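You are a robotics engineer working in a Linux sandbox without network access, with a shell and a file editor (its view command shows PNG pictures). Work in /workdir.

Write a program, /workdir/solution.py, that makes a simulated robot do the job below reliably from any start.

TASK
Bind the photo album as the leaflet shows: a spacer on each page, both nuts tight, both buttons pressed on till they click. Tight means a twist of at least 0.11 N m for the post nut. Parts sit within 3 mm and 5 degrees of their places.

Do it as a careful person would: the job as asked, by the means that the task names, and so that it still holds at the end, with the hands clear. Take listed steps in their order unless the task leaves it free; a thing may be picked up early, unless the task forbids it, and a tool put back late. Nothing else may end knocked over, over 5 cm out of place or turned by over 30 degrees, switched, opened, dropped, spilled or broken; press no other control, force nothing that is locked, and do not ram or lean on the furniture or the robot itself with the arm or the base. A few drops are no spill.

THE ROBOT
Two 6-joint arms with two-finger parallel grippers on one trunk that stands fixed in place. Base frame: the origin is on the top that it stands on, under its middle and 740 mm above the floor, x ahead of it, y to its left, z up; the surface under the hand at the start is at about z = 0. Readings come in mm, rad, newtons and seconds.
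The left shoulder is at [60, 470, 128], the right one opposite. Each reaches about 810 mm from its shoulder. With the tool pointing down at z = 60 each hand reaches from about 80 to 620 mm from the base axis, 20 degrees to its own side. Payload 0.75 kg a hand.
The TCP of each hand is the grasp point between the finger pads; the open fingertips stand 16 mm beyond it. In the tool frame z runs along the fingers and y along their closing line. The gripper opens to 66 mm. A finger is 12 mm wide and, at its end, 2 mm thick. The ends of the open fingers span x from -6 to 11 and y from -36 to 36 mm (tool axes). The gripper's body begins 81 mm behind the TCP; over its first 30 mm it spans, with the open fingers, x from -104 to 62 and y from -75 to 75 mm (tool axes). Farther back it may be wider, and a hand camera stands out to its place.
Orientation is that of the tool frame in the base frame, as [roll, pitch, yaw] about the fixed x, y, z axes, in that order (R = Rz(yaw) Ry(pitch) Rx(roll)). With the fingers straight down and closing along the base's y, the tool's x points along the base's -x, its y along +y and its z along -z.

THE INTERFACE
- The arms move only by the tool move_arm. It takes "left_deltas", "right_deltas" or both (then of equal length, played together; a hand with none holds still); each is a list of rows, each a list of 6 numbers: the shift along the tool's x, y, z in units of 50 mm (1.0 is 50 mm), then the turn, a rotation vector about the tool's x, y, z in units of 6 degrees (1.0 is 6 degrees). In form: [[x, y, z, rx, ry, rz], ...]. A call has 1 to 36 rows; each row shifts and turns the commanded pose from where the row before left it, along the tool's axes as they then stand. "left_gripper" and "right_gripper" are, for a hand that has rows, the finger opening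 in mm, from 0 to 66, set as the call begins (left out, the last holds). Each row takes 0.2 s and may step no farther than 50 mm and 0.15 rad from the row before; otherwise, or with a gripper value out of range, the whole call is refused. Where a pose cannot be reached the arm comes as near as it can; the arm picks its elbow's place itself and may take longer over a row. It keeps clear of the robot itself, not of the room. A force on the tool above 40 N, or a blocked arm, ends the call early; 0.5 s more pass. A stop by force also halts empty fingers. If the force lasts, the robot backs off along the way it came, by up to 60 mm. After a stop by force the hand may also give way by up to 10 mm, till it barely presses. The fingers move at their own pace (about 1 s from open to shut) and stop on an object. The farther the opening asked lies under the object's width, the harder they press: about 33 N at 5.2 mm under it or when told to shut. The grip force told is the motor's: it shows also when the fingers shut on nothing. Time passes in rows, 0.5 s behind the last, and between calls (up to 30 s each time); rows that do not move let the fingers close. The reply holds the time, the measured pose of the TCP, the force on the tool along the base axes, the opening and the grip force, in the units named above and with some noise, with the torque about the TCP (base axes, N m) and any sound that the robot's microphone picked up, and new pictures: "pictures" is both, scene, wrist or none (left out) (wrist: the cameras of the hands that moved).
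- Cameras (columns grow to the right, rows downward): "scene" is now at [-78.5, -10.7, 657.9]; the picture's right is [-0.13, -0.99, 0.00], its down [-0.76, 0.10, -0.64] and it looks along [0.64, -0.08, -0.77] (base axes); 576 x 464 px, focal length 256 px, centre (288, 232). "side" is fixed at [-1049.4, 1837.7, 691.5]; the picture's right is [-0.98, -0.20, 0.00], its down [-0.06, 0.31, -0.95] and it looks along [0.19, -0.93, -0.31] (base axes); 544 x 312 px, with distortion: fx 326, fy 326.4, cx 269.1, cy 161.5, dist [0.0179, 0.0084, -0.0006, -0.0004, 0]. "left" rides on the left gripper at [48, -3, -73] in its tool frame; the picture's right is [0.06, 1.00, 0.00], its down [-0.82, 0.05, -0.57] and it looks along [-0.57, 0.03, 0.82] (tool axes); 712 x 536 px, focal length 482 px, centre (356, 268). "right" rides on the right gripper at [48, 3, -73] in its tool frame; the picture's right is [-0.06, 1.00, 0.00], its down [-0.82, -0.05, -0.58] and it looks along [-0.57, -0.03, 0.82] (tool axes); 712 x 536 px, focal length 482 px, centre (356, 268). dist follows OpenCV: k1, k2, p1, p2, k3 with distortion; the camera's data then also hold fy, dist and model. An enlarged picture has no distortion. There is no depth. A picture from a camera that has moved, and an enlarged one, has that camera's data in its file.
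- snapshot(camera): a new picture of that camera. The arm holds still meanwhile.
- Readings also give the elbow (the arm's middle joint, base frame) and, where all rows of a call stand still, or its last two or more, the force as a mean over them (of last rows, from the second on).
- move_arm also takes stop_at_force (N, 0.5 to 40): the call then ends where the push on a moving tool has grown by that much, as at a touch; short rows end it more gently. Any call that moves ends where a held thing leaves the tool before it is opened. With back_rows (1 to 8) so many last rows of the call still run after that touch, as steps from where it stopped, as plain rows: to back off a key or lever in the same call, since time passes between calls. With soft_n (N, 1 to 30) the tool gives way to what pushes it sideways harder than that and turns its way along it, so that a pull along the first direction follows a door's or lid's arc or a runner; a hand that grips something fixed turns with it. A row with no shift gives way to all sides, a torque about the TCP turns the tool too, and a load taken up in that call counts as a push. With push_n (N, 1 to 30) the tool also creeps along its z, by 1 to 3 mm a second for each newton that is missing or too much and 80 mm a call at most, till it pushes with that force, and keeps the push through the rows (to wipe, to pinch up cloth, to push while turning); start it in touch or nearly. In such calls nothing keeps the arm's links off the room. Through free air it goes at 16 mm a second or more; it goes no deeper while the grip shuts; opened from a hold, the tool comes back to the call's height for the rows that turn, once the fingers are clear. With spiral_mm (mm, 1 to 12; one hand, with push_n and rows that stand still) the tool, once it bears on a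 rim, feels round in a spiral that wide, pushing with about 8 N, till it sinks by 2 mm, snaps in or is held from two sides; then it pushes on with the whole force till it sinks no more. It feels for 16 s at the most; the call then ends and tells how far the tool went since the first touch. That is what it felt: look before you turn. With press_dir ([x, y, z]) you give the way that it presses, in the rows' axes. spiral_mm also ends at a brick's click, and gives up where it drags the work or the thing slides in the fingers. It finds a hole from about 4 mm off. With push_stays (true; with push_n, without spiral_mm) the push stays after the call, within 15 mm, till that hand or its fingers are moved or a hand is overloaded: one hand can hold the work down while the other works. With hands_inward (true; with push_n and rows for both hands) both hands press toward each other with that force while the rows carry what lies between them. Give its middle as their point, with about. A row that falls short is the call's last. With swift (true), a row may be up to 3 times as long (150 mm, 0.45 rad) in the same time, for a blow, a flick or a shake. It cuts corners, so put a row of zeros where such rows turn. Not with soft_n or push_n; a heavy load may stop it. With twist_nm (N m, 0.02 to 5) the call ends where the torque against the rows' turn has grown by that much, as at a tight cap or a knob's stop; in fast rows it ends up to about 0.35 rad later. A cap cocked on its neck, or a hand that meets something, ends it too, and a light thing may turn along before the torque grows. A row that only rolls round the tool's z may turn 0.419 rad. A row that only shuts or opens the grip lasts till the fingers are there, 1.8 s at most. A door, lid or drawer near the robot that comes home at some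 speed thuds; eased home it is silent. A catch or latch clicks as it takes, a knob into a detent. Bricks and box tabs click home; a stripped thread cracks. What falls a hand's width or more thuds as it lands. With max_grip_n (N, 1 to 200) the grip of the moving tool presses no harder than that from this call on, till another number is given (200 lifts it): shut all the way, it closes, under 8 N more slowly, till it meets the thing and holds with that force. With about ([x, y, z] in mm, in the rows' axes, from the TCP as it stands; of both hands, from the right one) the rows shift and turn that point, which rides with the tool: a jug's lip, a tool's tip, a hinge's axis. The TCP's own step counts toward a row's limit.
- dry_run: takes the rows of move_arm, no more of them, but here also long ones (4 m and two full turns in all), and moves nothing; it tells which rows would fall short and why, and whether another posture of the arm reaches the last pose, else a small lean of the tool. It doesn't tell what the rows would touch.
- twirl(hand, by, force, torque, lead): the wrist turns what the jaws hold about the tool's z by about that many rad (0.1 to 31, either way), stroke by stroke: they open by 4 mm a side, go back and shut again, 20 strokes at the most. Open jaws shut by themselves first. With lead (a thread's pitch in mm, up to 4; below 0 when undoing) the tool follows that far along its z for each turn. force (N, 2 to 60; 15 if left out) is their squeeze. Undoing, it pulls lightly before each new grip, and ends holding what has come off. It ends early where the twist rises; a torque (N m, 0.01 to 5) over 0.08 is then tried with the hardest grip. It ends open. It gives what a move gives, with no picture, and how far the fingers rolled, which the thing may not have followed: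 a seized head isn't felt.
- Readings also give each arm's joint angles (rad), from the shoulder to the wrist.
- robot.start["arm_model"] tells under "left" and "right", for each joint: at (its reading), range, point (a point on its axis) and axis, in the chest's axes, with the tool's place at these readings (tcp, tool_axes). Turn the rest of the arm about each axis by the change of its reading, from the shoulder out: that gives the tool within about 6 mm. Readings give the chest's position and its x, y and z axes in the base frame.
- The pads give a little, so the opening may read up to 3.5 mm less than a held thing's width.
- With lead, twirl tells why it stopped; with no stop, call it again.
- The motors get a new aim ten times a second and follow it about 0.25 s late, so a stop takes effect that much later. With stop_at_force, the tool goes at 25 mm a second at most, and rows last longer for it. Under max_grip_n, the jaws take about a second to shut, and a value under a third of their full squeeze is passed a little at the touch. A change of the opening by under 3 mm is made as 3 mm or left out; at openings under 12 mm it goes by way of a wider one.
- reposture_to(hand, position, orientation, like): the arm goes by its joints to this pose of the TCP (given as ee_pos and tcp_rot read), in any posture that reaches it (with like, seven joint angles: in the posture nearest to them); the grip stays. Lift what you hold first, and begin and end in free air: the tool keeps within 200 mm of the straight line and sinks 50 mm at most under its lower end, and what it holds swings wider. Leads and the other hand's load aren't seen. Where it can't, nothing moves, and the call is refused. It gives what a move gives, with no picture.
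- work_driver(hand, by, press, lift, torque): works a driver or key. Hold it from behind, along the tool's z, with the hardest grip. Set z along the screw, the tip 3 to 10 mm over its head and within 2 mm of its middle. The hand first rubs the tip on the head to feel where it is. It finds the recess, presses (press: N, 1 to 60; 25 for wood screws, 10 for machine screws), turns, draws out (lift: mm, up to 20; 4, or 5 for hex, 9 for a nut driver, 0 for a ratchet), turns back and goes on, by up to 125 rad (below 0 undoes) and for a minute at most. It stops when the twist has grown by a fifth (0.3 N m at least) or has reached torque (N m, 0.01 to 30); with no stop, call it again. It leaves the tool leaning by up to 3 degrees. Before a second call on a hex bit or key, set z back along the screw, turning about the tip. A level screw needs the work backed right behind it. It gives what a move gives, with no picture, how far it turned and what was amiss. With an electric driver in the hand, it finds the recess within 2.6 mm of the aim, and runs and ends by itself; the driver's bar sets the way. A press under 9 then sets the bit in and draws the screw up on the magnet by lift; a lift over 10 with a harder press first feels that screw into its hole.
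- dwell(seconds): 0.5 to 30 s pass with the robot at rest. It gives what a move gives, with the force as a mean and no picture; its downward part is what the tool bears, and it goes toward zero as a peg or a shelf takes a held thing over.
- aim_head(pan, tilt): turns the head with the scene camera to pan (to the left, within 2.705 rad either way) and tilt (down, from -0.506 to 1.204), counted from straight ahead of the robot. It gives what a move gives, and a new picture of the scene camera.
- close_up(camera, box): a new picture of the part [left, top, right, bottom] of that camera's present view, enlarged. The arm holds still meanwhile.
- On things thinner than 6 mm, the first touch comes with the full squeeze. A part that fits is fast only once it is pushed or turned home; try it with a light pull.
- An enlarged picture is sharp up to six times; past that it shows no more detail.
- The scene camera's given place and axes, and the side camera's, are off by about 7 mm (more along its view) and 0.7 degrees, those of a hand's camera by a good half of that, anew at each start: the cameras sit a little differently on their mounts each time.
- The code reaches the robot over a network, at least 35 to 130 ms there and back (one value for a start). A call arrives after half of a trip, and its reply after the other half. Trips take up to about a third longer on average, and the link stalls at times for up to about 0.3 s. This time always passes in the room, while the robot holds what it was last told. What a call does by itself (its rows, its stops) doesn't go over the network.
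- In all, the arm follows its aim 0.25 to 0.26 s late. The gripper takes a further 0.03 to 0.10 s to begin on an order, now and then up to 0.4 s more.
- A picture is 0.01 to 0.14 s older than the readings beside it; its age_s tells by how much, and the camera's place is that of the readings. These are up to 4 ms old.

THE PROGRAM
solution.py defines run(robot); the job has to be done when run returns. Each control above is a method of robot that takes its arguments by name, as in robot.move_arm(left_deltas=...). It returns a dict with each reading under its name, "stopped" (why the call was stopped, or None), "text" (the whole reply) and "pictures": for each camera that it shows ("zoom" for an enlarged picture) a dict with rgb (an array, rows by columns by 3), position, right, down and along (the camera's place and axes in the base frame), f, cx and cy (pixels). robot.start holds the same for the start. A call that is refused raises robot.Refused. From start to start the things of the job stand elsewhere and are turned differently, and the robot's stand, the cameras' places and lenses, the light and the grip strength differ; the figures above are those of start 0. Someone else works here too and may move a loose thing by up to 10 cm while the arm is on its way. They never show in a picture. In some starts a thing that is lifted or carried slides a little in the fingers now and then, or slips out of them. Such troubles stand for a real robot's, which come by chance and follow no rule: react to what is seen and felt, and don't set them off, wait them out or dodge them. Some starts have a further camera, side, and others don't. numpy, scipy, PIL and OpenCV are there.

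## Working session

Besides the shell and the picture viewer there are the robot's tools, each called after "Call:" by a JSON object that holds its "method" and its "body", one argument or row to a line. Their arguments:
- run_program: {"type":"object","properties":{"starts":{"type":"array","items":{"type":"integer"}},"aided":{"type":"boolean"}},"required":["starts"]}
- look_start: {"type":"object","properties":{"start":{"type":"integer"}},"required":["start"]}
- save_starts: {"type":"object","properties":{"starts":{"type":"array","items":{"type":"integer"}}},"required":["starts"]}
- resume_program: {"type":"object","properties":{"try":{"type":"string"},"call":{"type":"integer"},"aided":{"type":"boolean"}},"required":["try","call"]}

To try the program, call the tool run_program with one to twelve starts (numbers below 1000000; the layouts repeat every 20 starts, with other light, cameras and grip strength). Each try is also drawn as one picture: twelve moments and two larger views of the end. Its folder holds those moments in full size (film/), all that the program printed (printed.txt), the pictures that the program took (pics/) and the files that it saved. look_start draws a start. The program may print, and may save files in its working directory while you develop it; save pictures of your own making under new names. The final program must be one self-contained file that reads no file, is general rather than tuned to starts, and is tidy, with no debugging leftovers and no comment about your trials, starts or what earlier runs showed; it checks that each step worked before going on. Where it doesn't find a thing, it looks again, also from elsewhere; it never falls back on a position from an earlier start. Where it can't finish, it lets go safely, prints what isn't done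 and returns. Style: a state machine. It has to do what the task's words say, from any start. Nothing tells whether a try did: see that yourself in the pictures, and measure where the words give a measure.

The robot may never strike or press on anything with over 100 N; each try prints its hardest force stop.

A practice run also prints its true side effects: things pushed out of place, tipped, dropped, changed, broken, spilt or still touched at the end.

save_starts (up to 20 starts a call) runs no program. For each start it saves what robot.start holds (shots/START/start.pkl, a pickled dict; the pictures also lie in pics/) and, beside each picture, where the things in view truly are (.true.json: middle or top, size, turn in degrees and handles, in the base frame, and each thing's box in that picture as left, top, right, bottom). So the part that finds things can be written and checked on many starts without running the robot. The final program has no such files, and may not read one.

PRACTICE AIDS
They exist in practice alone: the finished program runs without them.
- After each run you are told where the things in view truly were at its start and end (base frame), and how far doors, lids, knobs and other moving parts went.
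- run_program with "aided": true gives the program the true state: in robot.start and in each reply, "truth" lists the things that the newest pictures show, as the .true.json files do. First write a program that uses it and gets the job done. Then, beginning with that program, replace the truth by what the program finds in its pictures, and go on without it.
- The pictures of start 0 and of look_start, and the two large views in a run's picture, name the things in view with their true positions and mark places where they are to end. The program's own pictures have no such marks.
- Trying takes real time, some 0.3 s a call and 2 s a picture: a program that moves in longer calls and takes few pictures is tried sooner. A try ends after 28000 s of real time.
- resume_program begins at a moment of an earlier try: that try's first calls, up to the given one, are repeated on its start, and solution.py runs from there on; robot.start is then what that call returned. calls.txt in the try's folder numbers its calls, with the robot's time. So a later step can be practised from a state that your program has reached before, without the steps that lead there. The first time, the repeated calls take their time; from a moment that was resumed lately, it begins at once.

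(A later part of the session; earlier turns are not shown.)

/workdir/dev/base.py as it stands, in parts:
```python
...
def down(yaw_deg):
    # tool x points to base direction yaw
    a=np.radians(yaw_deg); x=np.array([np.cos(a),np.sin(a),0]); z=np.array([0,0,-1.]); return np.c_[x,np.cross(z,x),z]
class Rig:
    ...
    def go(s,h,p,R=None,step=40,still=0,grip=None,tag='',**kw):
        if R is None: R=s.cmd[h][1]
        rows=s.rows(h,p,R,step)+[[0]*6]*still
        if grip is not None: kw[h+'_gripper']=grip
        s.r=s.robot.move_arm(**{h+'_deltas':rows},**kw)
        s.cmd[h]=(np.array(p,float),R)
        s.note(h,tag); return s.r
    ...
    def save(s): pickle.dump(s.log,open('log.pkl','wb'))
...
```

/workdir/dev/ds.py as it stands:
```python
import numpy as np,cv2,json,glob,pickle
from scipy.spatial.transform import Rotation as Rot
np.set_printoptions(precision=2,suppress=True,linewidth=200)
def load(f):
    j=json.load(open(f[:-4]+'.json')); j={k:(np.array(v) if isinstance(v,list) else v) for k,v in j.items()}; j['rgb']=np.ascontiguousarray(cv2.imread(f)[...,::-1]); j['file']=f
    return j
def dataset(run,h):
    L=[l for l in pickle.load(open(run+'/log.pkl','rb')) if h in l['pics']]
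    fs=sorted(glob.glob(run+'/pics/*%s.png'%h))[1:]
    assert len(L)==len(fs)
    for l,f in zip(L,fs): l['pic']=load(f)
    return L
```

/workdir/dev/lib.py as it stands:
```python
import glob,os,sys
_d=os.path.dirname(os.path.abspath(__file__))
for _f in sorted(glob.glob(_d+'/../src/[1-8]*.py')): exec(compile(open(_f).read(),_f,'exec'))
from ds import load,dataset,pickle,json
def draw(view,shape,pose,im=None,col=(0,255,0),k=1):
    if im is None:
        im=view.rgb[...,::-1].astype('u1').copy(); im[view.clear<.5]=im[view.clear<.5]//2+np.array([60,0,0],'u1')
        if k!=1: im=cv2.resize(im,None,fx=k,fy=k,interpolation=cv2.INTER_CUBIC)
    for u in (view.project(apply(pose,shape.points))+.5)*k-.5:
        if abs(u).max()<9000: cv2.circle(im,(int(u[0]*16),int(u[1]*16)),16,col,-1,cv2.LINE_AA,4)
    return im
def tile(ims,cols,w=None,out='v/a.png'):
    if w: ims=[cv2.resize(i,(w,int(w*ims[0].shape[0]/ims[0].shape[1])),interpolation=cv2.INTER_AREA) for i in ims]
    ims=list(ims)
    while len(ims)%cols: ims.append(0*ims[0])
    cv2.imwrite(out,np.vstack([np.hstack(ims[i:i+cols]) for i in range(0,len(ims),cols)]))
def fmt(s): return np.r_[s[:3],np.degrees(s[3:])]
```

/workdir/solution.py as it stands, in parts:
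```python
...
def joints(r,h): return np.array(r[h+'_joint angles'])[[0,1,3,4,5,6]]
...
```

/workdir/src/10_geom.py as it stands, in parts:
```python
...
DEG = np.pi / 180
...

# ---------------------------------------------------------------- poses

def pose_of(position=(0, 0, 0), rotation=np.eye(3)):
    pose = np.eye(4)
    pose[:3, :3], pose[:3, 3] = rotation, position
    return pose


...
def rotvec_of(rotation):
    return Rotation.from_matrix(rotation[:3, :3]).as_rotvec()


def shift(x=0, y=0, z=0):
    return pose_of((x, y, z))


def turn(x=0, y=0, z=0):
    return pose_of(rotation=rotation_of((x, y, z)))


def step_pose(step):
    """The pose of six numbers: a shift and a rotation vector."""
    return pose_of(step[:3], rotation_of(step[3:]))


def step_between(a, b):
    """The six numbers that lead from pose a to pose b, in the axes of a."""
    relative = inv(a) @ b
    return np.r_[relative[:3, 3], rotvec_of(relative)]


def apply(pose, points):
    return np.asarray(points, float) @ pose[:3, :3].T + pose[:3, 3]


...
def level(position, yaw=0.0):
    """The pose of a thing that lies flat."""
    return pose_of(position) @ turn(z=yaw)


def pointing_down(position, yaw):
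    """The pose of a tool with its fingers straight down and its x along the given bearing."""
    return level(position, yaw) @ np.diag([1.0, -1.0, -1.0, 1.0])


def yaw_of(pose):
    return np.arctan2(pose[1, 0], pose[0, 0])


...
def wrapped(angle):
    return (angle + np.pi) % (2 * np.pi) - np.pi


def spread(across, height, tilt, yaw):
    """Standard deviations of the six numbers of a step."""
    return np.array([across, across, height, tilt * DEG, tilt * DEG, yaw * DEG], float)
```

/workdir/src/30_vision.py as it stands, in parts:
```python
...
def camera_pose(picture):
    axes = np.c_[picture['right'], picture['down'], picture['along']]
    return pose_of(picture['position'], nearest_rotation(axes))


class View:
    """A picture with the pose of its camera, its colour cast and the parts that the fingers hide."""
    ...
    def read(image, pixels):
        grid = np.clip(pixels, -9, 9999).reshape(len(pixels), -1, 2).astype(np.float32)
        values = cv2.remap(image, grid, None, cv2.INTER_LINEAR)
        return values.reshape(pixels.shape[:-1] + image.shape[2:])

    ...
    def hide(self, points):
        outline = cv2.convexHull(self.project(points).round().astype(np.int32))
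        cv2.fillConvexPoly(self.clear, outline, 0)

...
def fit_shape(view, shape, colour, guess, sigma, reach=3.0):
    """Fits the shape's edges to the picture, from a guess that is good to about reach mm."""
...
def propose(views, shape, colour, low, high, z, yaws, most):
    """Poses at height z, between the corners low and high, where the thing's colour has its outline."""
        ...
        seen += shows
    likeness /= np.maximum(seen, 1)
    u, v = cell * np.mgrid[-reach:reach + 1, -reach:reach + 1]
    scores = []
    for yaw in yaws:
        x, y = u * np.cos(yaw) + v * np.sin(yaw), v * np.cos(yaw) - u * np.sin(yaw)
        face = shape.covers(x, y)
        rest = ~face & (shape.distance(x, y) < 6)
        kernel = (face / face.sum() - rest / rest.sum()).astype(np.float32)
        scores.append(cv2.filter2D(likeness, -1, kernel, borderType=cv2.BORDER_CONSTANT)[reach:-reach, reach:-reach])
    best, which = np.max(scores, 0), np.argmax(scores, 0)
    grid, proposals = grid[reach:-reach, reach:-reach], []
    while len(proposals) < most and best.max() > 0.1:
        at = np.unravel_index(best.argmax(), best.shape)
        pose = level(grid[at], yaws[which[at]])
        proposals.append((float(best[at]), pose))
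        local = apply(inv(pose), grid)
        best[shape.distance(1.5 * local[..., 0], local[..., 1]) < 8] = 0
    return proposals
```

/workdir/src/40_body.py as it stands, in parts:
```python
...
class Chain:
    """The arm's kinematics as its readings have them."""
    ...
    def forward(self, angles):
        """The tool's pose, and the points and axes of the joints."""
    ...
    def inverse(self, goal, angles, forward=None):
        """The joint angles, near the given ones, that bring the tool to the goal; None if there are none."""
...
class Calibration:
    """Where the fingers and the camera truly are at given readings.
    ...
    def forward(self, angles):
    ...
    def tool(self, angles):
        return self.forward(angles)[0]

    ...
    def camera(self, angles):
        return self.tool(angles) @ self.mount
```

```bash
cd /workdir; cat dev/e3.py; python - <<'EOF'
import sys; sys.path.insert(0,'dev')
from lib import *
def readpose(r,h): return pose_of(r[h+'_ee_pos'],Rotation.from_euler('xyz',r[h+'_tcp_rot']).as_matrix())
np.set_printoptions(precision=0,suppress=True,linewidth=200)
L=pickle.load(open('runs/006_start0/log.pkl','rb')); start=pickle.load(open('shots/0/start.pkl','rb'))
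for l in L[60:66]+L[77:83]+L[93:99]:
    h=l['h']; ch=Chain(start,h); q=ch.inverse(readpose(l['r'],h),np.array(l['r'][h+'_joint angles'])[JOINTS]); qc=ch.inverse(pose_of(*l['cmd']),q)
    print(l['tag'][:10].ljust(10),h[0],'lag',(qc-q)*1e3)
L=pickle.load(open('runs/005_start0/log.pkl','rb')); print(len(L)); q0=None
for l in L[2:62]:
    h=l['h']; ch=Chain(start,h); q=ch.inverse(readpose(l['r'],h),np.array(l['r'][h+'_joint angles'])[JOINTS]); qc=ch.inverse(pose_of(*l['cmd']),q)
    if q0 is None: q0=qc
    print(l['tag'][:6].ljust(6),'cmd',(qc-q0)*1e3,'q',(q-q0)*1e3)
EOF
```

```text
def run(robot):
    g=Rig(robot)
    g.go('left',[250,350,200],down(180))
    h='right'; K=Kin(robot.start,h)
    g.go(h,[375,-200,150],down(270))
    P=np.array([375,-95,105.])
    g.go(h,P,down(270),pictures='wrist',tag='tray',still=2)
    q0=K.ik(P,down(270),joints(g.r,h))
    def gq(q,tag,**kw):
        p,R=K.fk(q); g.go(h,p,R,tag=tag,**kw); g.log[-1]['q']=q.copy(); g.log[-1]['qm']=K.ik(*g.pose(h),q)
    for j,st in((0,.004),(3,.008),(4,.006),(5,.012)):
        for k in [1,2,3,4,5,4,3,2,1,0,-1,-2,-3,-4,-5,-4,-3,-2,-1,0]:
            q=q0.copy(); q[j]+=k*st; gq(q,f'j{j}',still=1,pictures='wrist')
    st=np.array([.0015,.003,.003,.002,.002,.003])
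    for k in list(range(1,13))+list(range(11,-13,-1))+list(range(-11,13))+list(range(11,-1,-1)):
        gq(q0+st*k*np.array([1,-1,1,1,1,1]),'all')
    print(robot.dry_run(right_deltas=[[0,0,0,0,0,0]])['text'])
    print(robot.dry_run(right_deltas=[[-20,0,0,0,0,0]])['text'])
    g.save()
big        r lag [-3.  7.  3.  7. -2. -0.]
big        r lag [ -2. -23.   3.   7.  -4.   0.]
big        r lag [-2.  8.  1.  6. -6.  1.]
big        r lag [ -2. -19.  -2.  12.  -6.   1.]
big        r lag [ -3.   6.  -0.  10. -10.  -3.]
big        r lag [ -2. -26.   2.   9. -10.  -2.]
bigslow    r lag [ -1. -25.   7.   8. -12.   2.]
bigslow    r lag [-1.  4.  7.  5. -5.  1.]
bigslow    r lag [ -1. -21.   7.   8.  -9.   1.]
bigslow    r lag [-2.  5.  6.  9. -3.  0.]
bigslow    r lag [ -1. -22.   7.   6.  -6.   2.]
bigslow    r lag [-1.  3.  6.  7. -6.  1.]
bigstop    r lag [ -1. -24.  -2.   9.  -9.   0.]
bigstop    r lag [-2. 10. -2.  7.  4.  0.]
bigstop    r lag [ -2. -24.   2.   9.  -7.   1.]
bigstop    r lag [-1.  4.  5.  7. -7.  1.]
bigstop    r lag [ -1. -22.   5.   6. -10.   1.]
bigstop    r lag [-1.  7.  2.  7. -4.  1.]
155
tray   cmd [0. 0. 0. 0. 0. 0.] q [ 4. -7. 10. -8. -3. -1.]
j0     cmd [ 4. -0.  0.  0.  0. -0.] q [ 4. -5.  8. -7. -2.  1.]
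j0     cmd [ 8. -0.  0.  0. -0.  0.] q [ 4. -2. -0. -6.  7.  1.]
j0     cmd [12. -0.  0.  0. -0.  0.] q [ 9. -0. -3. -7.  9.  2.]
j0     cmd [16. -0.  0.  0. -0.  0.] q [11.  1. -4. -7.  9.  3.]
j0     cmd [20. -0.  0.  0. -0.  0.] q [17. -0. -3. -7. -6.  1.]
j0     cmd [16. -0.  0.  0. -0.  0.] q [18.  1. -4. -9.  5.  2.]
j0     cmd [12. -0.  0.  0. -0. -0.] q [18.  1. -4. -9.  4.  2.]
j0     cmd [ 8. -0.  0.  0. -0. -0.] q [15. -0. -1. -9.  3.  3.]
j0     cmd [ 4. -0.  0.  0. -0. -0.] q [11. -0. -1. -9.  7.  2.]
j0     cmd [-0.  0. -0.  0.  0. -0.] q [ 4.  1. -3. -5.  5.  1.]
j0     cmd [-4.  0. -0.  0.  0. -0.] q [ 3. -1. -1. -9.  3.  1.]
j0     cmd [-8.  0. -0.  0.  0. -0.] q [-0.  0. -2. -9.  3.  3.]
j0     cmd [-12.   0.  -0.   0.   0.  -0.] q [-6.  1. -1. -9.  2.  1.]
j0     cmd [-16.   0.  -0.   0.   0.  -0.] q [-10.   1.  -3.  -8.   9.   1.]
j0     cmd [-20.   0.  -0.   0.   0.  -0.] q [-13.   1.  -3.  -8.   9.   3.]
j0     cmd [-16.   0.  -0.   0.   0.  -0.] q [-13.   1.  -3.  -8.  10.   3.]
j0     cmd [-12.   0.  -0.   0.   0.  -0.] q [-13.   2.  -4.  -8.   9.   3.]
j0     cmd [-8.  0. -0.  0.  0. -0.] q [-11.   1.  -3.  -8.  -2.   2.]
j0     cmd [-4. -0.  0.  0. -0. -0.] q [-9.  1. -2. -8. -3.  3.]
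j0     cmd [ 0. -0.  0.  0. -0. -0.] q [-6.  2. -4. -8.  0.  1.]
j3     cmd [-0.  0.  0.  8.  0. -0.] q [-4.  2. -3. -0.  7.  2.]
j3     cmd [-0. -0.  0. 16.  0. -0.] q [-4.  2. -4.  4.  7.  1.]
j3     cmd [-0. -0.  0. 24.  0. -0.] q [-3.  2. -3. 12.  4.  2.]
j3     cmd [-0.  0. -0. 32.  0. -0.] q [-3.  3. -4. 24.  5.  1.]
j3     cmd [-0. -0.  0. 40.  0. -0.] q [-2.  2. -2. 27.  0.  3.]
j3     cmd [-0.  0. -0. 32.  0. -0.] q [-2.  3. -3. 26.  0.  3.]
j3     cmd [-0.  0. -0. 24.  0. -0.] q [-1.  2. -0. 18. -2.  4.]
j3     cmd [-0. -0.  0. 16.  0. -0.] q [-2.  3. -0. 11.  9.  3.]
j3     cmd [-0. -0.  0.  8. -0.  0.] q [-1.  2. -0. -2.  8.  3.]
j3     cmd [-0. -0. -0.  0.  0. -0.] q [-0.  2. -1. -2.  9.  3.]
j3     cmd [-0. -0.  0. -8. -0.  0.] q [ -1.   2.  -2. -13.   9.   3.]
j3     cmd [ -0.  -0.   0. -16.  -0.   0.] q [ -1.   2.  -2. -24.   7.   2.]
j3     cmd [ -0.   0.  -0. -24.  -0.  -0.] q [ -1.   2.  -2. -24.   7.   2.]
j3     cmd [ -0.   0.  -0. -32.  -0.   0.] q [ -1.   2.  -1. -37.   1.   4.]
j3     cmd [ -0.   0.  -0. -40.  -0.   0.] q [  0.   3.  -2. -44.   2.   2.]
j3     cmd [ -0.   0.  -0. -32.  -0.   0.] q [ -1.   3.  -2. -39.   1.   3.]
j3     cmd [ -0.   0.  -0. -24.  -0.  -0.] q [ -1.   2.  -1. -34.  -0.   1.]
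j3     cmd [ -0.   0.  -0. -16.  -0.  -0.] q [ -1.   2.  -1. -21.   3.   1.]
j3     cmd [-0.  0. -0. -8. -0. -0.] q [ -1.   2.  -1. -16.   4.   2.]
j3     cmd [-0. -0.  0.  0. -0. -0.] q [ -1.   3.  -2. -12.   4.   2.]
j4     cmd [-0. -0. -0.  0.  6. -0.] q [  0.   4.  -5. -10.  11.   2.]
j4     cmd [-0.  0. -0. -0. 12. -0.] q [  0.   4.  -5. -10.  13.   2.]
j4     cmd [-0.  0. -0. -0. 18. -0.] q [-1.  3. -2. -9. 13.  1.]
j4     cmd [-0.  0. -0. -0. 24. -0.] q [ 0.  3. -2. -8. 29.  4.]
j4     cmd [-0.  0. -0. -0. 30.  0.] q [ 0.  4. -3. -8. 30.  4.]
j4     cmd [-0.  0. -0. -0. 24. -0.] q [ 0.  4. -3. -8. 30.  4.]
j4     cmd [-0.  0. -0. -0. 18. -0.] q [-0.  3. -2. -7. 23.  3.]
j4     cmd [-0.  0. -0. -0. 12. -0.] q [-1.  4. -5. -6. 20.  2.]
j4     cmd [-0.  0. -0.  0.  6. -0.] q [-1.  4. -4. -6. 13.  2.]
j4     cmd [-0. -0.  0.  0. -0. -0.] q [ 0.  4. -3. -8.  9.  4.]
j4     cmd [-0. -0.  0.  0. -6. -0.] q [ 0.  4. -4. -7.  3.  4.]
j4     cmd [ -0.  -0.   0.   0. -12.  -0.] q [ 0.  4. -4. -7. -2.  3.]
j4     cmd [ -0.   0.  -0.   0. -18.  -0.] q [  1.   3.  -3.  -8. -13.   5.]
j4     cmd [ -0.   0.  -0.   0. -24.  -0.] q [  0.   4.  -3.  -8. -19.   2.]
j4     cmd [ -0.   0.  -0.   0. -30.  -0.] q [ -0.   4.  -4.  -7. -24.   2.]
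j4     cmd [ -0.   0.  -0.   0. -24.  -0.] q [  1.   4.  -4.  -9. -20.   3.]
j4     cmd [ -0.   0.  -0.   0. -18.  -0.] q [ -1.   3.  -1.  -7. -21.   1.]
j4     cmd [ -0.  -0.   0.   0. -12.  -0.] q [  1.   5.  -4. -10.  -6.   3.]
j4     cmd [-0.  0. -0.  0. -6. -0.] q [ 1.  4. -3. -9. -3.  3.]
```

```bash
cd /workdir; cat > dev/e6.py <<'EOF'
import builtins
def run(robot):
    g=Rig(robot); pr=builtins.print; builtins.print=lambda *a,**k:None
    for h,s in(('right',-1),('left',1)):
        o='left' if h=='right' else 'right'
        g.go(o,[250,-s*350,200],down(180))
        g.go(h,[375,-30+s*150,160],down(180-90*s))
        for size in(.1,.2,.4,.75,1.5):
            P=np.array([385,-30+s*48,130.]); g.go(h,P,tag='up'); P[2]-=25; g.go(h,P,step=8,tag='down',still=1)
            for i in range(10):
                P[2]-=1.5; g.go(h,P,step=size+1e-3,tag='z%g'%size)
            for i in range(14):
                P[0]+=1.5 if i<7 else -1.5; g.go(h,P,step=size+1e-3,tag='x%g'%size)
    g.save(); builtins.print=pr
EOF
cat dev/base.py dev/e6.py > solution.py
```

```text
(no output)
```

Call:
{"method": "run_program", "body": {
  "starts": [18]
}}

```text
start 18: the program ran to its end; ended at 460 s after 264 calls; force stops 0; side effects: none; picture: runs/010_start18/film.png
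truly, at the start (base frame, mm): album page middle [360.0, -282.0, 19.0], turned -90.0 degrees; spacer strip middle [405.0, 392.0, 18.0], turned 0.0 degrees; album page middle [270.0, 222.0, 19.0], turned -90.0 degrees; spacer strip middle [405.0, 362.0, 18.0], turned 0.0 degrees; album page middle [450.0, 222.0, 19.0], turned -90.0 degrees; spacer strip middle [405.0, 332.0, 18.0], turned 0.0 degrees; album page middle [270.0, -282.0, 19.0], turned -90.0 degrees; spacer strip middle [405.0, -398.0, 18.0], turned 0.0 degrees; album page middle [360.0, 222.0, 19.0], turned -90.0 degrees; spacer strip middle [405.0, -440.0, 18.0], turned 0.0 degrees; front cover middle [450.0, -282.0, 21.0], turned -90.0 degrees; post nut middle [292.0, 370.0, 14.0], turned -90.0 degrees; post nut middle [173.0, 207.0, 7.0], turned -127.0 degrees; snap button middle [335.0, -479.0, 6.0], turned -57.0 degrees; snap button middle [165.0, -231.0, 6.0], turned -179.0 degrees; right page board middle [360.0, -330.0, 8.0], turned -90.0 degrees
truly, at the end (base frame, mm): album page middle [360.0, -282.0, 19.0], turned -90.0 degrees; spacer strip middle [405.0, 392.0, 18.0], turned 0.0 degrees; album page middle [270.0, 222.0, 19.0], turned -90.0 degrees; spacer strip middle [405.0, 362.0, 18.0], turned 0.0 degrees; album page middle [450.0, 222.0, 19.0], turned -90.0 degrees; spacer strip middle [405.0, 332.0, 18.0], turned 0.0 degrees; album page middle [270.0, -282.0, 19.0], turned -90.0 degrees; spacer strip middle [405.0, -398.0, 18.0], turned 0.0 degrees; album page middle [360.0, 222.0, 19.0], turned -90.0 degrees; spacer strip middle [405.0, -440.0, 18.0], turned 0.0 degrees; front cover middle [450.0, -282.0, 21.0], turned -90.0 degrees; post nut middle [292.0, 370.0, 14.0],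 turned -90.0 degrees; post nut middle [173.0, 207.0, 7.0], turned -127.0 degrees; snap button middle [335.0, -479.0, 6.0], turned -57.0 degrees; snap button middle [165.0, -231.0, 6.0], turned -179.0 degrees; back cover middle [375.0, -30.0, 39.0], turned -90.0 degrees
```

```bash
cd /workdir; python - <<'EOF'
import sys; sys.path.insert(0,'dev')
from lib import *
def readpose(r,h): return pose_of(r[h+'_ee_pos'],Rotation.from_euler('xyz',r[h+'_tcp_rot']).as_matrix())
np.set_printoptions(precision=1,suppress=True,linewidth=220)
L=pickle.load(open('runs/010_start18/log.pkl','rb')); start=pickle.load(open('shots/18/start.pkl','rb'))
D={}
for l in L:
    h=l['h']; ch=Chain(start,h); q=ch.inverse(readpose(l['r'],h),np.array(l['r'][h+'_joint angles'])[JOINTS]); qc=ch.inverse(pose_of(*l['cmd']),q)
    D.setdefault((h,l['tag']),[]).append(np.r_[np.array(l['r'][h+'_ee_pos'])-l['cmd'][0],(qc-q)*1e3])
for k,v in D.items():
    v=np.array(v)
    if k[1][:1]=='z': print(k,'\n  x',v[:,0],'y',v[:,1],'z',v[:,2],'\n  lag mean',v[3:,3:].mean(0),'sd',v[3:,3:].std(0))
    if k[1][:1]=='x': print('  xsweep x',v[:,0],'y',v[:,1],'z',v[[0,6,13],2])
EOF
```

```text
('right', 'z0.1') 
  x [1.2 0.7 0.6 0.6 1.2 0.7 0.9 0.8 1.  0.9] y [1.9 1.3 1.2 1.1 1.3 0.9 1.3 1.3 1.4 1.1] z [3.9 3.1 3.2 2.2 1.6 1.3 2.  2.9 3.3 3.1] 
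  lag mean [-0.6 -1.8 11.   1.  -6.2 -1. ] sd [0.2 1.3 1.4 0.7 2.  0.3]
  xsweep x [-0.6 -2.  -2.6 -2.  -3.  -1.8 -2.7 -0.6  1.1  2.2  2.5  2.8  2.3  1.8] y [ 1.   1.1  1.4  0.2  0.4  0.5  0.3  0.7  0.5  0.1 -0.4 -0.6 -0.6 -0.9] z [ 2.6  0.3 -8.5]
('right', 'z0.2') 
  x [1.9 1.7 2.2 1.5 1.5 2.2 2.3 2.  2.  1.8] y [-0.3 -0.3  0.4 -0.2 -0.3  0.7  1.   0.8  1.   0.5] z [2.4 3.5 3.6 2.1 2.8 3.4 4.4 3.6 4.3 1.8] 
  lag mean [ 1.3  0.  10.8  2.4 -5.5 -0.7] sd [0.3 1.1 3.1 0.6 1.8 0.8]
  xsweep x [ 0.  -1.9 -2.1 -2.5 -2.5 -1.6 -1.8  0.2  1.6  2.8  3.5  2.8  3.2  3.2] y [ 0.3 -0.1  0.9  1.5  0.8 -0.5  0.6  1.   0.9  0.5 -0.2 -0.9  0.  -0.2] z [ 1.4 -0.1 -8.3]
('right', 'z0.4') 
  x [3.  2.9 3.  2.4 2.5 2.5 2.3 2.2 2.  2.7] y [-0.2 -0.2  0.6 -0.3 -0.1 -0.1 -0.4 -0.1 -0.2  0.6] z [-0.9  0.3  1.6 -0.8  0.3  1.3  0.9  1.   2.   2.4] 
  lag mean [ 2.9 -3.   8.7  2.1 -3.2  1.2] sd [0.5 1.8 1.4 0.7 1.6 0.8]
  xsweep x [ 0.9 -0.8 -2.2 -2.2 -2.2 -2.4 -2.7 -0.9  1.1  2.6  2.   2.7  2.7  2.3] y [ 0.5  0.3  0.3  0.7  0.7  0.4  1.   0.7  1.   1.  -1.2  0.  -0.3 -0.4] z [ 0.6 -1.  -9.4]
('right', 'z0.75') 
  x [1.7 1.7 2.3 2.2 2.  1.7 1.6 2.4 2.7 2.5] y [-0.6 -0.5  0.2 -0.3 -0.3 -0.3 -0.1  0.7  0.9  1.2] z [0.7 2.1 3.4 2.2 2.4 2.6 2.6 2.  2.8 0.9] 
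  lag mean [ 2.  -0.1  7.6  2.4 -1.7 -0.1] sd [0.5 3.  3.7 0.6 1.1 0.8]
  xsweep x [ 0.8 -0.9 -2.1 -1.8 -2.3 -2.7 -3.1 -0.9  0.8  2.2  3.3  3.4  3.4  2.9] y [0.8 0.6 0.9 0.8 1.1 1.3 0.5 1.3 1.4 1.3 0.5 0.8 0.  0. ] z [-0.6 -1.6 -8. ]
('right', 'z1.5') 
  x [2.1 1.9 2.  2.4 2.7 2.7 2.6 2.7 2.6 2.3] y [0.  0.  0.1 0.7 0.5 0.9 0.8 0.7 0.7 0.5] z [-3.3 -3.1 -1.9 -0.8  0.   0.3  0.7  1.6  1.1  1.6] 
  lag mean [ 2.  -4.3  9.5  2.7 -0.4  0.1] sd [0.2 1.9 1.1 0.3 1.2 0.5]
  xsweep x [ 0.7 -1.2 -2.6 -2.9 -3.3 -3.5 -2.8 -1.1  0.5  2.2  3.1  3.2  2.6  2.4] y [ 0.5 -0.2  0.3  0.5  0.7  0.7 -0.6 -0.5 -0.4 -0.1 -0.2 -1.3 -1.4 -1.5] z [  1.3  -1.9 -10.3]
('left', 'z0.1') 
  x [3.4 3.6 2.9 3.2 2.6 2.5 1.8 2.1 2.1 2. ] y [4.2 3.5 4.3 3.8 4.1 4.1 4.9 4.2 4.2 4.4] z [-12.7 -12.2 -13.9 -14.1 -14.8 -13.3 -15.6 -13.1 -15.2 -13. ] 
  lag mean [  1.3 -25.9   0.6  18.2  -5.8  -0.8] sd [0.5 1.1 3.6 0.6 3.5 0.8]
  xsweep x [ 0.8 -0.2 -0.7 -1.9 -0.5 -0.9 -1.7  0.5  1.5  2.8  2.8  3.4  3.9  4.4] y [4.  3.2 2.2 2.3 3.2 2.2 2.7 2.  3.2 3.4 5.  5.6 5.7 5.2] z [-11.7  -7.9 -21.1]
('left', 'z0.2') 
  x [3.  2.9 1.7 2.6 2.5 1.9 2.1 2.1 2.  2.1] y [4.1 4.1 5.2 4.6 4.5 4.8 4.8 4.8 4.2 4.3] z [-18.4 -19.1 -19.9 -18.7 -16.9 -19.  -18.2 -17.1 -16.2 -16.9] 
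  lag mean [  1.6 -30.9  -1.5  17.8  -4.1  -0.5] sd [0.5 0.6 2.9 0.4 2.3 0.3]
  xsweep x [ 0.3 -1.  -1.3 -1.  -1.1 -1.4 -1.7  0.1  2.1  2.1  3.1  3.7  3.9  4.7] y [4.7 4.6 3.1 2.5 2.4 2.2 2.2 2.1 1.8 3.7 4.2 5.6 5.4 6.1] z [-16.5  -9.3 -21. ]
('left', 'z0.4') 
  x [4.1 3.7 3.7 3.7 3.5 2.9 2.9 3.2 3.1 3.2] y [5.  5.5 5.2 5.3 5.1 5.7 5.4 4.6 4.9 4.8] z [-19.9 -20.7 -19.9 -19.3 -19.7 -20.6 -18.8 -17.9 -18.9 -19.6] 
  lag mean [  3.8 -33.3  -2.6  17.5  -1.4   0.1] sd [0.6 1.4 2.7 0.5 3.  0.7]
  xsweep x [ 1.1  0.6 -0.5 -0.6 -0.6 -0.8 -1.1  1.1  2.   2.6  3.6  3.1  3.8  4.8] y [5.4 3.9 3.5 3.3 2.6 2.8 2.2 1.6 2.8 3.8 4.1 5.5 5.3 6. ] z [-19.4  -9.8 -22.7]
('left', 'z0.75') 
  x [2.8 2.7 2.9 3.  2.9 3.2 3.3 2.8 2.7 2.6] y [4.6 4.8 4.4 4.2 4.4 3.9 3.6 4.4 4.5 4.4] z [-19.4 -22.6 -21.8 -20.6 -19.4 -17.8 -17.6 -21.2 -19.6 -21.2] 
  lag mean [  2.2 -35.8   0.7  18.   -1.4  -1.3] sd [0.3 1.7 3.7 0.6 2.8 0.6]
  xsweep x [ 1.  -0.1 -1.5 -1.7 -1.9 -1.7 -1.1  1.1  2.3  2.5  3.5  3.8  4.4  3.5] y [4.6 3.9 3.8 2.5 2.2 2.6 2.3 1.6 2.4 4.1 4.5 6.3 6.1 5.4] z [-21.2 -10.8 -22.8]
('left', 'z1.5') 
  x [4.  3.8 3.8 4.  3.7 3.6 3.  3.2 2.5 2.5] y [5.  4.6 4.5 4.  4.4 4.4 5.3 4.9 5.2 5.5] z [-22.2 -21.9 -21.3 -20.2 -22.  -22.2 -22.7 -21.2 -22.5 -21.8] 
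  lag mean [  3.4 -38.3  -1.9  17.6   0.4  -0.3] sd [0.4 1.8 4.8 0.5 1.8 0.6]
  xsweep x [ 1.  -0.2 -0.8 -2.2 -2.  -1.2 -1.6  0.4  0.7  2.1  2.8  3.7  4.6  4.4] y [5.5 5.3 4.1 4.  2.9 3.  2.6 1.7 3.6 3.8 4.8 5.5 6.4 7. ] z [-21.7 -10.9 -21.8]
```

```bash
cd /workdir
cat > src/50_arm.py <<'EOF'

# ---------------------------------------------------------------- one arm

PLAY = np.array([4.5, 12.0, 7.0, 2.5, 1.5, 3.5]) * 1e-3     # half of each joint's dead band from friction
TIP = np.array([3.5, 0.0, 16.0])                            # the middle of the fingertips in the tool frame
OPEN = 66.0
FINGER = np.array([(-3, -1, 17.5), (10, -1, 17.5), (10, 3, 17.5), (-19, -1, -55), (26, -1, -55),
                   (26, 45, -40), (-19, 70, -55)], float)   # a finger's hull, from its inner face


class Arm:
    """Moves one hand to true poses, against the lag and friction of its joints."""

    def __init__(self, robot, hand):
        self.robot, self.hand = robot, hand
        self.side = 1 if hand == 'left' else -1
        self.chain = Chain(robot.start, hand)
        self.foot = self.chain.points[0]
        self.take(robot.start)
        self.command = self.read_pose
        self.calibration = Calibration(self.chain, inv(self.read_pose) @ camera_pose(robot.start['pictures'][hand]))
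        self.bias = np.zeros(6)
        self.cast = np.zeros(3)

    def take(self, reply):
        """Takes the readings of a reply."""
        self.reply = reply
        rotation = Rotation.from_euler('xyz', reply[self.hand + '_tcp_rot']).as_matrix()
        self.read_pose = pose_of(reply[self.hand + '_ee_pos'], rotation)
        coarse = np.array(reply[self.hand + '_joint angles'])[JOINTS]
        fine = self.chain.inverse(self.read_pose, coarse)
        self.angles = coarse if fine is None else fine
        self.width = reply[self.hand + '_gripper_width']

    @property
    def pose(self):
        return self.calibration.tool(self.angles)

    def bearing(self, position):
        return np.arctan2(position[1] - self.foot[1], position[0] - self.foot[0])

    def angles_for(self, goal):
        """The readings at which the tool is truly at the goal; None if it is out of easy reach."""
        bearing = self.bearing(goal[:3, 3])
        seed = np.array([-bearing, 0.4, 1.3, 0, 1.44, wrapped(yaw_of(goal) - bearing - np.pi)])
        angles = self.calibration.chain.inverse(goal, seed, self.calibration.forward)
        margin = np.array([0.1, 0.05, 0.22, 0.1, 0.08, 0.08])
        if angles is None or np.any(angles < self.chain.limits[:, 0] + margin) or np.any(angles > self.chain.limits[:, 1] - margin):
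            return None
        return angles

    def path(self, end, pace):
        """Commanded poses up to the end pose, swinging round the arm's foot with the wrist inside its range."""
        def polar(pose):
            bearing = self.bearing(pose[:3, 3])
            twist = rotvec_of(inv(pointing_down((0, 0, 0), bearing + np.pi)) @ pose)
            return np.r_[bearing, norm(pose[:2, 3] - self.foot[:2]), pose[2, 3], twist]

        def cartesian(p):
            position = np.r_[self.foot[:2] + p[1] * np.array([np.cos(p[0]), np.sin(p[0])]), p[2]]
            return pointing_down(position, p[0] + np.pi) @ turn(*p[3:])

        a, b = polar(self.command), polar(end)
        for count in itertools.count(1):
            shares = np.arange(count + 1) / count
            shares = 0.5 * shares + 0.25 * (1 - np.cos(np.pi * shares))
            poses = [cartesian(a + share * (b - a)) for share in shares]
            steps = np.array([step_between(p, q) for p, q in zip(poses, poses[1:])])
            if norm(steps[:, :3], axis=1).max() <= pace and norm(steps[:, 3:], axis=1).max() <= 0.145:
                return steps

    def play(self, steps, grip=None, **options):
        """Plays steps of the commanded pose; tells why the robot stopped early, or None."""
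        if grip is not None:
            options[self.hand + '_gripper'] = float(np.clip(grip, 0, OPEN))
        for first in range(0, len(steps), 36):
            part = np.asarray(steps[first:first + 36], float)
            rows = (part / np.repeat([50, 6 * DEG], 3)).tolist()
            self.take(self.robot.move_arm(**{self.hand + '_deltas': rows}, **options))
            if self.reply['stopped'] or any('out of reach' in key for key in self.reply):
                self.anchor()
                return self.reply['stopped'] or 'out of reach'
            for step in part:
                self.command = self.command @ step_pose(step)
        return None

    def anchor(self):
        """Reckons the commanded pose anew, after the robot has changed it by itself."""
        self.command = self.chain.forward(self.angles + self.bias)[0]

    def drive(self, angles, pace=40.0, rest=0, grip=None, **options):
        """Brings the joints to these readings, and learns from where they come to rest."""
        before = self.angles
        way = np.sign(angles - before) * (abs(angles - before) > 6e-4)
        aim = angles + self.bias + 0.85 * way * PLAY
        steps = np.r_[self.path(self.chain.forward(aim)[0], pace), np.zeros((rest, 6))]
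        stopped = self.play(steps, grip, **options)
        if not stopped:
            lag = aim - self.angles
            moved = way * (self.angles - before) > 1.5e-3
            self.bias += 0.6 * moved * (lag - way * PLAY - self.bias)
            self.bias += 0.8 * (np.clip(self.bias, lag - PLAY, lag + PLAY) - self.bias)
        return stopped

    def move(self, goal, **options):
        angles = self.angles_for(goal)
        if angles is None:
            raise Setback('a place is out of the %s hand\'s reach' % self.hand)
        return self.drive(angles, **options)

    def nudge(self, goal, point=TIP, **options):
        """A short, fine move: the wrist makes up for what the stiff big joints would not follow."""
        angles = self.calibration.chain.inverse(goal, self.angles, self.calibration.forward)
        if angles is None:
            raise Setback('a place is out of the %s hand\'s reach' % self.hand)
        idle = abs(angles - self.angles) < (0.002, 0.001, 0.004, 0, 0, 0)
        angles = np.where(idle, self.angles, angles)
        pose, points, axes = self.calibration.forward(angles)
        at = apply(pose, point)
        error = np.r_[apply(goal, point) - at, rotvec_of(goal[:3, :3] @ pose[:3, :3].T)]
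        jacobian = np.r_[np.cross(axes, at - points).T, axes.T][:, 3:]
        scale = spread(0.2, 3.0, 0.5, 0.1)
        angles[3:] += np.linalg.lstsq(jacobian / scale[:, None], error / scale, rcond=None)[0]
        return self.drive(angles, pace=4.0, **options)

    def miss(self, goal, points):
        """How far, at the most, these points of the tool frame lie beside their places at the goal."""
        return norm((apply(self.pose, points) - apply(goal, points))[..., :2], axis=-1).max()

    def grip(self, opening, rows=5, **options):
        return self.play(np.zeros((rows, 6)), opening, **options)

    def view(self):
        """The picture of the last reply, as a view."""
        view = View(self.reply['pictures'][self.hand], self.calibration.camera(self.angles), self.cast)
        for side in (1, -1):
            view.hide(apply(self.pose, (FINGER + (0, self.width / 2, 0)) * (1, side, 1)))
        return view

    def look(self, goal=None, **options):
        if goal is None:
            self.play(np.zeros((2, 6)), pictures='wrist', **options)
        else:
            self.move(goal, rest=2, pictures='wrist', **options)
        if self.hand not in self.reply.get('pictures', {}):
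            self.take(self.robot.snapshot(camera=self.hand))
        return self.view()

    def calibrate(self, records, album):
        """Fits the calibration to sightings of the back cover, which lies at the pose album."""
        def residuals(scaled):
            self.calibration.numbers = scaled * Calibration.PRIOR
            return np.concatenate([scaled] + [weight @ step_between(self.calibration.camera(angles) @ seen, album)
                                              for angles, seen, weight in records])

        result = least_squares(residuals, self.calibration.numbers / Calibration.PRIOR, loss='soft_l1', f_scale=3)
        return residuals(result.x)[len(result.x):].reshape(-1, 6)

EOF
python - <<'EOF'
s=open('/workdir/src/10_geom.py').read()
s=s.replace("""

# ---------------------------------------------------------------- poses
""",'''

class Setback(Exception):
    """A step has not worked."""


# ---------------------------------------------------------------- poses
''')
open('/workdir/src/10_geom.py','w').write(s)
s=open('/workdir/src/30_vision.py').read()
s=s.replace("""        kernel = (face / face.sum() - rest / rest.sum()).astype(np.float32)
""","""        kernel = (face / face.sum() - rest / rest.sum()).astype(np.float32)
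        if shape is SPACER:
            from_hole = np.hypot(abs(x) - HOLE_X, y)
            hole, rim = from_hole < 3, (from_hole > 4) & (from_hole < 6.5)
            kernel += 0.3 * (rim / rim.sum() - hole / hole.sum())
""")
open('/workdir/src/30_vision.py','w').write(s)
EOF
cat > dev/wrap.py <<'EOF'

# ---- development wrapper
import pickle as _pk, traceback as _tb, time as _time
np.set_printoptions(precision=2,suppress=True,linewidth=220)
_LOG=open('dbg.txt','w'); _CALLS=[]
def D(*a): print('[%d]'%len(_CALLS),*[round(x,2) if isinstance(x,(float,np.floating)) else x for x in a],file=_LOG,flush=True)
def fmt(s): return np.r_[s[:3],np.degrees(s[3:])]
class _Spy:
    def __init__(s,r): s._r=r; s.start=r.start; s.Refused=r.Refused; s.last=r.start
    def __getattr__(s,n):
        f=getattr(s._r,n)
        def g(**k):
            r=f(**k); s.last=r
            _CALLS.append((n,k,{a:b for a,b in r.items() if a!='pictures'}))
            odd={a:b for a,b in r.items() if not a.startswith(('left','right','chest','head')) and a not in('clock','text','pictures','truth') and b is not None}
            if odd: D('  reply',n,odd)
            return r
        return g
_run=run
def run(robot):
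    try: _run(_Spy(robot))
    except Exception: D(_tb.format_exc()); print(_tb.format_exc()[-700:])
    finally: _pk.dump(_CALLS,open('calls.pkl','wb'))
EOF
cat > dev/p1.py <<'EOF'
def keep(name,**k): _pk.dump(k,open(name+'.pkl','wb'))
def calibrate(arm,album):
    s=arm.side; records=[]; yaw=yaw_of(album)+(np.pi if s>0 else 0)
    base=lambda along,across,z,y=0: pointing_down(apply(album,(-s*along,across,z)),yaw+s*y*DEG)
    for goal in [base(90,0,125),base(95,-10,135,40),base(95,0,110)@turn(y=-0.3),base(70,-20,150)@turn(y=0.3),base(90,0,115)@turn(x=0.3),base(90,0,115)@turn(x=-0.3),base(60,-45,150,90),base(90,10,135,-35),base(70,10,85)]:
        if arm.angles_for(goal) is None: D('skip view'); continue
        v=arm.look(goal,grip=OPEN); wide=not records
        p=propose([v],BACK,'white',album[:2,3]-40,album[:2,3]+40,BACK_Z,yaw_of(album)+np.arange(-9,10,3)*DEG,1)
        f=fit_shape(v,BACK,'white',p[0][1],spread(10,10,6,6),10 if wide else 4)
        D(arm.hand,'tray',f.support,f.count,f.off_colour,fmt(step_between(album,f.pose)),'pose err',fmt(step_between(goal,arm.pose)),'bias',arm.bias*1e3)
        if f.support>.75 and f.count>55:
            cov=inv(f.information+1e-6*np.eye(6))+np.diag(spread(.06,.06,.04,.04)**2)
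            records.append((arm.angles,inv(v.pose)@f.pose,np.linalg.cholesky(inv(cov)).T)); e=arm.calibrate(records,album)
    D('calib',norm(e,axis=1),np.degrees(arm.calibration.numbers[:6]),fmt(arm.calibration.numbers[10:16]),arm.calibration.numbers[16:19])
def park(arm):
    p=arm.pose; p[2,3]=max(p[2,3],130); arm.move(pointing_down(p[:3,3],yaw_of(p))) if arm.angles_for(pointing_down(p[:3,3],yaw_of(p))) is not None else None
    arm.move(pointing_down((250,arm.side*330,190),np.pi))
def grasp_pose(part,shape,sgn,below=3.5):
    return part@shift(sgn*48,0,16-shape.height-below)@pointing_down((0,0,0),0 if sgn>0 else np.pi)
def sheet(arm,album,shape,colour,guess,top):
    sgn=-arm.side if shape is not SPACER else -1
    wide=OPEN if shape is not SPACER else 26
    v=arm.look(shift(z=75)@grasp_pose(guess,shape,sgn)@shift(8),grip=OPEN)
    p=propose([v],shape,colour,guess[:2,3]-14,guess[:2,3]+14,guess[2,3],yaw_of(guess)+np.arange(-6,7,2)*DEG,1)
    f=fit_shape(v,shape,colour,p[0][1],spread(3,1.5,1,3)); D(colour,'far',p[0][0],f.support,f.count,f.keys,f.off_colour,fmt(step_between(guess,f.pose)))
    v=arm.look(shift(z=28)@grasp_pose(level(f.pose[:3,3],yaw_of(f.pose)),shape,sgn),grip=wide)
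    g=fit_shape(v,shape,colour,f.pose,spread(2,1,.5,1),2); D('near',g.support,g.count,g.keys,g.off_colour,fmt(step_between(f.pose,g.pose)))
    part=level(g.pose[:3,3],yaw_of(g.pose)); goal=grasp_pose(part,shape,sgn)
    for h in(17,11,5,0,0,0):
        arm.nudge(shift(z=h)@goal); e=fmt(step_between(shift(z=h)@goal,arm.pose)); D('  down',h,e)
        if h==0 and e[2]>-1: break
    arm.grip(shape.width-3.5); D('shut',arm.width,arm.reply[arm.hand+'_gripper_force'],fmt(step_between(goal,arm.pose)))
    held=inv(arm.pose)@part
    arm.move(shift(z=20)@goal,pace=8); v=arm.look(shift(z=80)@goal,pace=20)
    def inhand(v,held,tag):
        f=fit_shape(v,shape,colour,arm.pose@held,spread(2,1,1.5,2),2.5); new=inv(arm.pose)@f.pose
        D(tag,f.support,f.count,f.keys,fmt(step_between(held,new)),'w',arm.width,'holes',[apply(inv(album)@f.pose,(a*60,0 if shape is SPACER else 22,0))-(a*60,22,38) for a in((1,-1) if shape is not SPACER or arm.side>0 else (1,-1))]); return new
    held=inhand(v,held,'lifted')
    seat=album@shift(0,22 if shape is SPACER else 0,38+shape.height)
    if shape is SPACER and arm.side<0: seat=seat@turn(z=np.pi)
    arm.move(shift(z=38)@seat@inv(held)); v=arm.look(shift(z=16)@seat@inv(held),pace=10); held=inhand(v,held,'over')
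    hy=0 if shape is SPACER else 22; holes=apply(held,[(sgn*60,hy,-shape.height),(-sgn*60,hy,-shape.height)]); goal=seat@inv(held)
    def err(): return (apply(arm.pose,holes)-apply(goal,holes)).ravel()
    for i in range(24):
        h=err()[2::3].min()
        if h<3.2 and (arm.miss(goal,holes)<.45 or i==23): break
        arm.nudge(shift(z=max(2,h-max(2,h/3)))@goal,holes[0]); D('  align',err(),fmt(step_between(goal,arm.pose))[3:])
    for h in(-1.5,-4,-7):
        arm.nudge(shift(z=h)@goal,holes[0]); D('  push',err(),arm.reply[arm.hand+'_wrist_force'])
    held2=inhand(arm.look(),held,'in')
    low=top+(4.5 if shape is SPACER else 1.5)-apply(goal,TIP)[2]
    while err()[2]>low+1:
        h=err()[2]; arm.nudge(shift(z=max(low,h-6))@goal,holes[0]); D('  lower',err(),arm.reply[arm.hand+'_wrist_force'])
        if err()[2]>h-.3 and h<low+3: break
    held2=inhand(arm.look(),held,'low')
    arm.grip(wide); p=arm.pose
    arm.move(shift(z=25)@p,pace=8); v=arm.look(shift(z=70)@p@shift(15),grip=OPEN)
    want=shift(z=top-60)@seat; f=fit_shape(v,shape,colour,want,spread(2,3,3,1),3); D('placed',f.support,f.count,f.keys,fmt(step_between(want,f.pose)))
def run(robot):
    arms={h:Arm(robot,h) for h in('left','right')}; T=robot.start['truth']
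    t=[t for t in T if t['name']=='back cover']; album=level((375,-30,BACK_Z),-np.pi/2)
    for a in arms.values(): park(a)
    for a in arms.values(): a.take(robot.last); calibrate(a,album); park(a)
    def find(name,left): return sorted([t for t in T if t['name'] in name and (t['centre'][1]>0)==left],key=lambda t:(t['centre'][0] if 'spacer strip' not in name else abs(t['centre'][1])))
    pg=('album page','front cover'); L,R=find(pg,True),find(pg,False); SL,SR=find(('spacer strip',),True),find(('spacer strip',),False)
    seq=[('right',PAGE,'red',R[1]),('right',SPACER,'kraft',SR[0]),('left',PAGE,'orange',L[0]),('left',SPACER,'kraft',SL[0]),('left',PAGE,'yellow',L[2]),('left',SPACER,'kraft',SL[1]),
         ('right',PAGE,'green',R[0]),('right',SPACER,'kraft',SR[1]),('left',PAGE,'purple',L[1]),('left',SPACER,'kraft',SL[2]),('right',COVER,'teal',R[2])]
    top=BACK_Z; last=None
    for h,sh,c,t in seq[:NSEQ]:
        if last and last!=h: park(arms[last])
        last=h; arms[h].take(robot.last)
        sheet(arms[h],album,sh,c,level(t['centre'][:2]+[RACK_Z+sh.height],t['yaw']*DEG),top); top+=sh.height
    park(arms[last])
    keep('cal',**{h:(a.calibration.numbers,a.bias,a.command,a.calibration.nominal_mount) for h,a in arms.items()})
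NSEQ=4
EOF
cat src/[1-5]*.py dev/p1.py dev/wrap.py > solution.py
python - <<'EOF'
import sys; sys.path.insert(0,'dev')
from lib import *
class R: pass
r=R(); r.start=pickle.load(open('shots/18/start.pkl','rb'))
for h in('left','right'):
    a=Arm(r,h); print(a.angles,a.angles_for(a.pose), a.angles_for(pointing_down((397,-30+a.side*48,75),np.pi-a.side*np.pi/2)), len(a.path(pointing_down((250,a.side*330,190),np.pi),40)))
EOF
```

```text
[-0.52  0.03  1.61 -0.    1.52 -0.52] [-0.52  0.03  1.61 -0.    1.52 -0.52] [ 0.93  0.85  0.75 -0.    1.55 -0.64] 12
[0.86 0.02 1.41 0.   1.73 0.86] [0.86 0.02 1.41 0.   1.73 0.86] None 6
```

```bash
cd /workdir; python - <<'EOF'
import sys; sys.path.insert(0,'dev')
from lib import *
class R: pass
r=R(); r.start=pickle.load(open('shots/18/start.pkl','rb'))
a=Arm(r,'right'); print(a.chain.axes,a.chain.limits,a.pose)
EOF
sed -i 's|seed = np.array(\[-bearing, 0.4, 1.3, 0, 1.44, wrapped(yaw_of(goal) - bearing - np.pi)\])|seed = np.array([-self.side * bearing, 0.4, 1.3, 0, 1.44, self.side * wrapped(yaw_of(goal) - bearing - np.pi)])|' src/50_arm.py
python - <<'EOF'
import sys; sys.path.insert(0,'dev')
from lib import *
class R: pass
r=R(); r.start=pickle.load(open('shots/18/start.pkl','rb'))
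for h in('left','right'):
    a=Arm(r,h); print(a.angles,a.angles_for(a.pose), a.angles_for(pointing_down((397,-30+a.side*48,75),np.pi-a.side*np.pi/2)), len(a.path(pointing_down((250,a.side*330,190),np.pi),40)))
EOF
cat src/[1-5]*.py dev/p1.py dev/wrap.py > solution.py
```

```text
[[ 0.    0.    1.  ]
 [-0.76  0.65  0.  ]
 [-0.76  0.65  0.  ]
 [ 0.64  0.75  0.14]
 [-0.76  0.65  0.  ]
 [-0.01 -0.02 -1.  ]] [[-3.05  3.05]
 [-1.82  1.22]
 [ 0.03  3.11]
 [-3.05  3.05]
 [-1.83  2.2 ]
 [-3.05  3.05]] [[  -1.     -0.01   -0.01  292.8 ]
 [  -0.01    1.     -0.02 -198.5 ]
 [   0.01   -0.02   -1.    269.8 ]
 [   0.      0.      0.      1.  ]]
[-0.52  0.03  1.61 -0.    1.52 -0.52] [-0.52  0.03  1.61 -0.    1.52 -0.52] [ 0.93  0.85  0.75 -0.    1.55 -0.64] 12
[0.86 0.02 1.41 0.   1.73 0.86] [0.86 0.02 1.41 0.   1.73 0.86] [ 0.86  0.62  1.16 -0.    1.36 -0.71] 6
```

Call:
{"method": "run_program", "body": {
  "starts": [18],
  "aided": true
}}

```text
start 18: the program ran to its end; ended at 256 s after 163 calls; force stops 0; side effects: none; picture: runs/011_start18/film.png
truly, at the start (base frame, mm): album page middle [360.0, -282.0, 19.0], turned -90.0 degrees; spacer strip middle [405.0, 392.0, 18.0], turned 0.0 degrees; album page middle [270.0, 222.0, 19.0], turned -90.0 degrees; spacer strip middle [405.0, 362.0, 18.0], turned 0.0 degrees; album page middle [450.0, 222.0, 19.0], turned -90.0 degrees; spacer strip middle [405.0, 332.0, 18.0], turned 0.0 degrees; album page middle [270.0, -282.0, 19.0], turned -90.0 degrees; spacer strip middle [405.0, -398.0, 18.0], turned 0.0 degrees; album page middle [360.0, 222.0, 19.0], turned -90.0 degrees; spacer strip middle [405.0, -440.0, 18.0], turned 0.0 degrees; front cover middle [450.0, -282.0, 21.0], turned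 -90.0 degrees; post nut middle [292.0, 370.0, 14.0], turned -90.0 degrees; post nut middle [173.0, 207.0, 7.0], turned -127.0 degrees; snap button middle [335.0, -479.0, 6.0], turned -57.0 degrees; snap button middle [165.0, -231.0, 6.0], turned -179.0 degrees; right page board middle [360.0, -330.0, 8.0], turned -90.0 degrees
truly, at the end (base frame, mm): album page middle [374.0, -29.0, 24.0], turned -90.0 degrees; spacer strip middle [405.0, 392.0, 18.0], turned 0.0 degrees; album page middle [374.0, -29.0, 29.0], turned -90.0 degrees; spacer strip middle [405.0, 362.0, 18.0], turned 0.0 degrees; album page middle [450.0, 222.0, 19.0], turned -90.0 degrees; spacer strip middle [396.0, -29.0, 30.0], turned -90.0 degrees; album page middle [270.0, -282.0, 19.0], turned -90.0 degrees; album page middle [360.0, 222.0, 19.0], turned -90.0 degrees; spacer strip middle [405.0, -440.0, 18.0], turned 0.0 degrees; front cover middle [450.0, -282.0, 21.0], turned -90.0 degrees; post nut middle [292.0, 370.0, 14.0], turned -90.0 degrees; post nut middle [173.0, 207.0, 7.0], turned -127.0 degrees; snap button middle [335.0, -479.0, 6.0], turned -57.0 degrees; snap button middle [165.0, -231.0, 6.0], turned -179.0 degrees; right page board middle [360.0, -330.0, 8.0], turned -90.0 degrees; left page board middle [360.0, 270.0, 8.0], turned -90.0 degrees
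```

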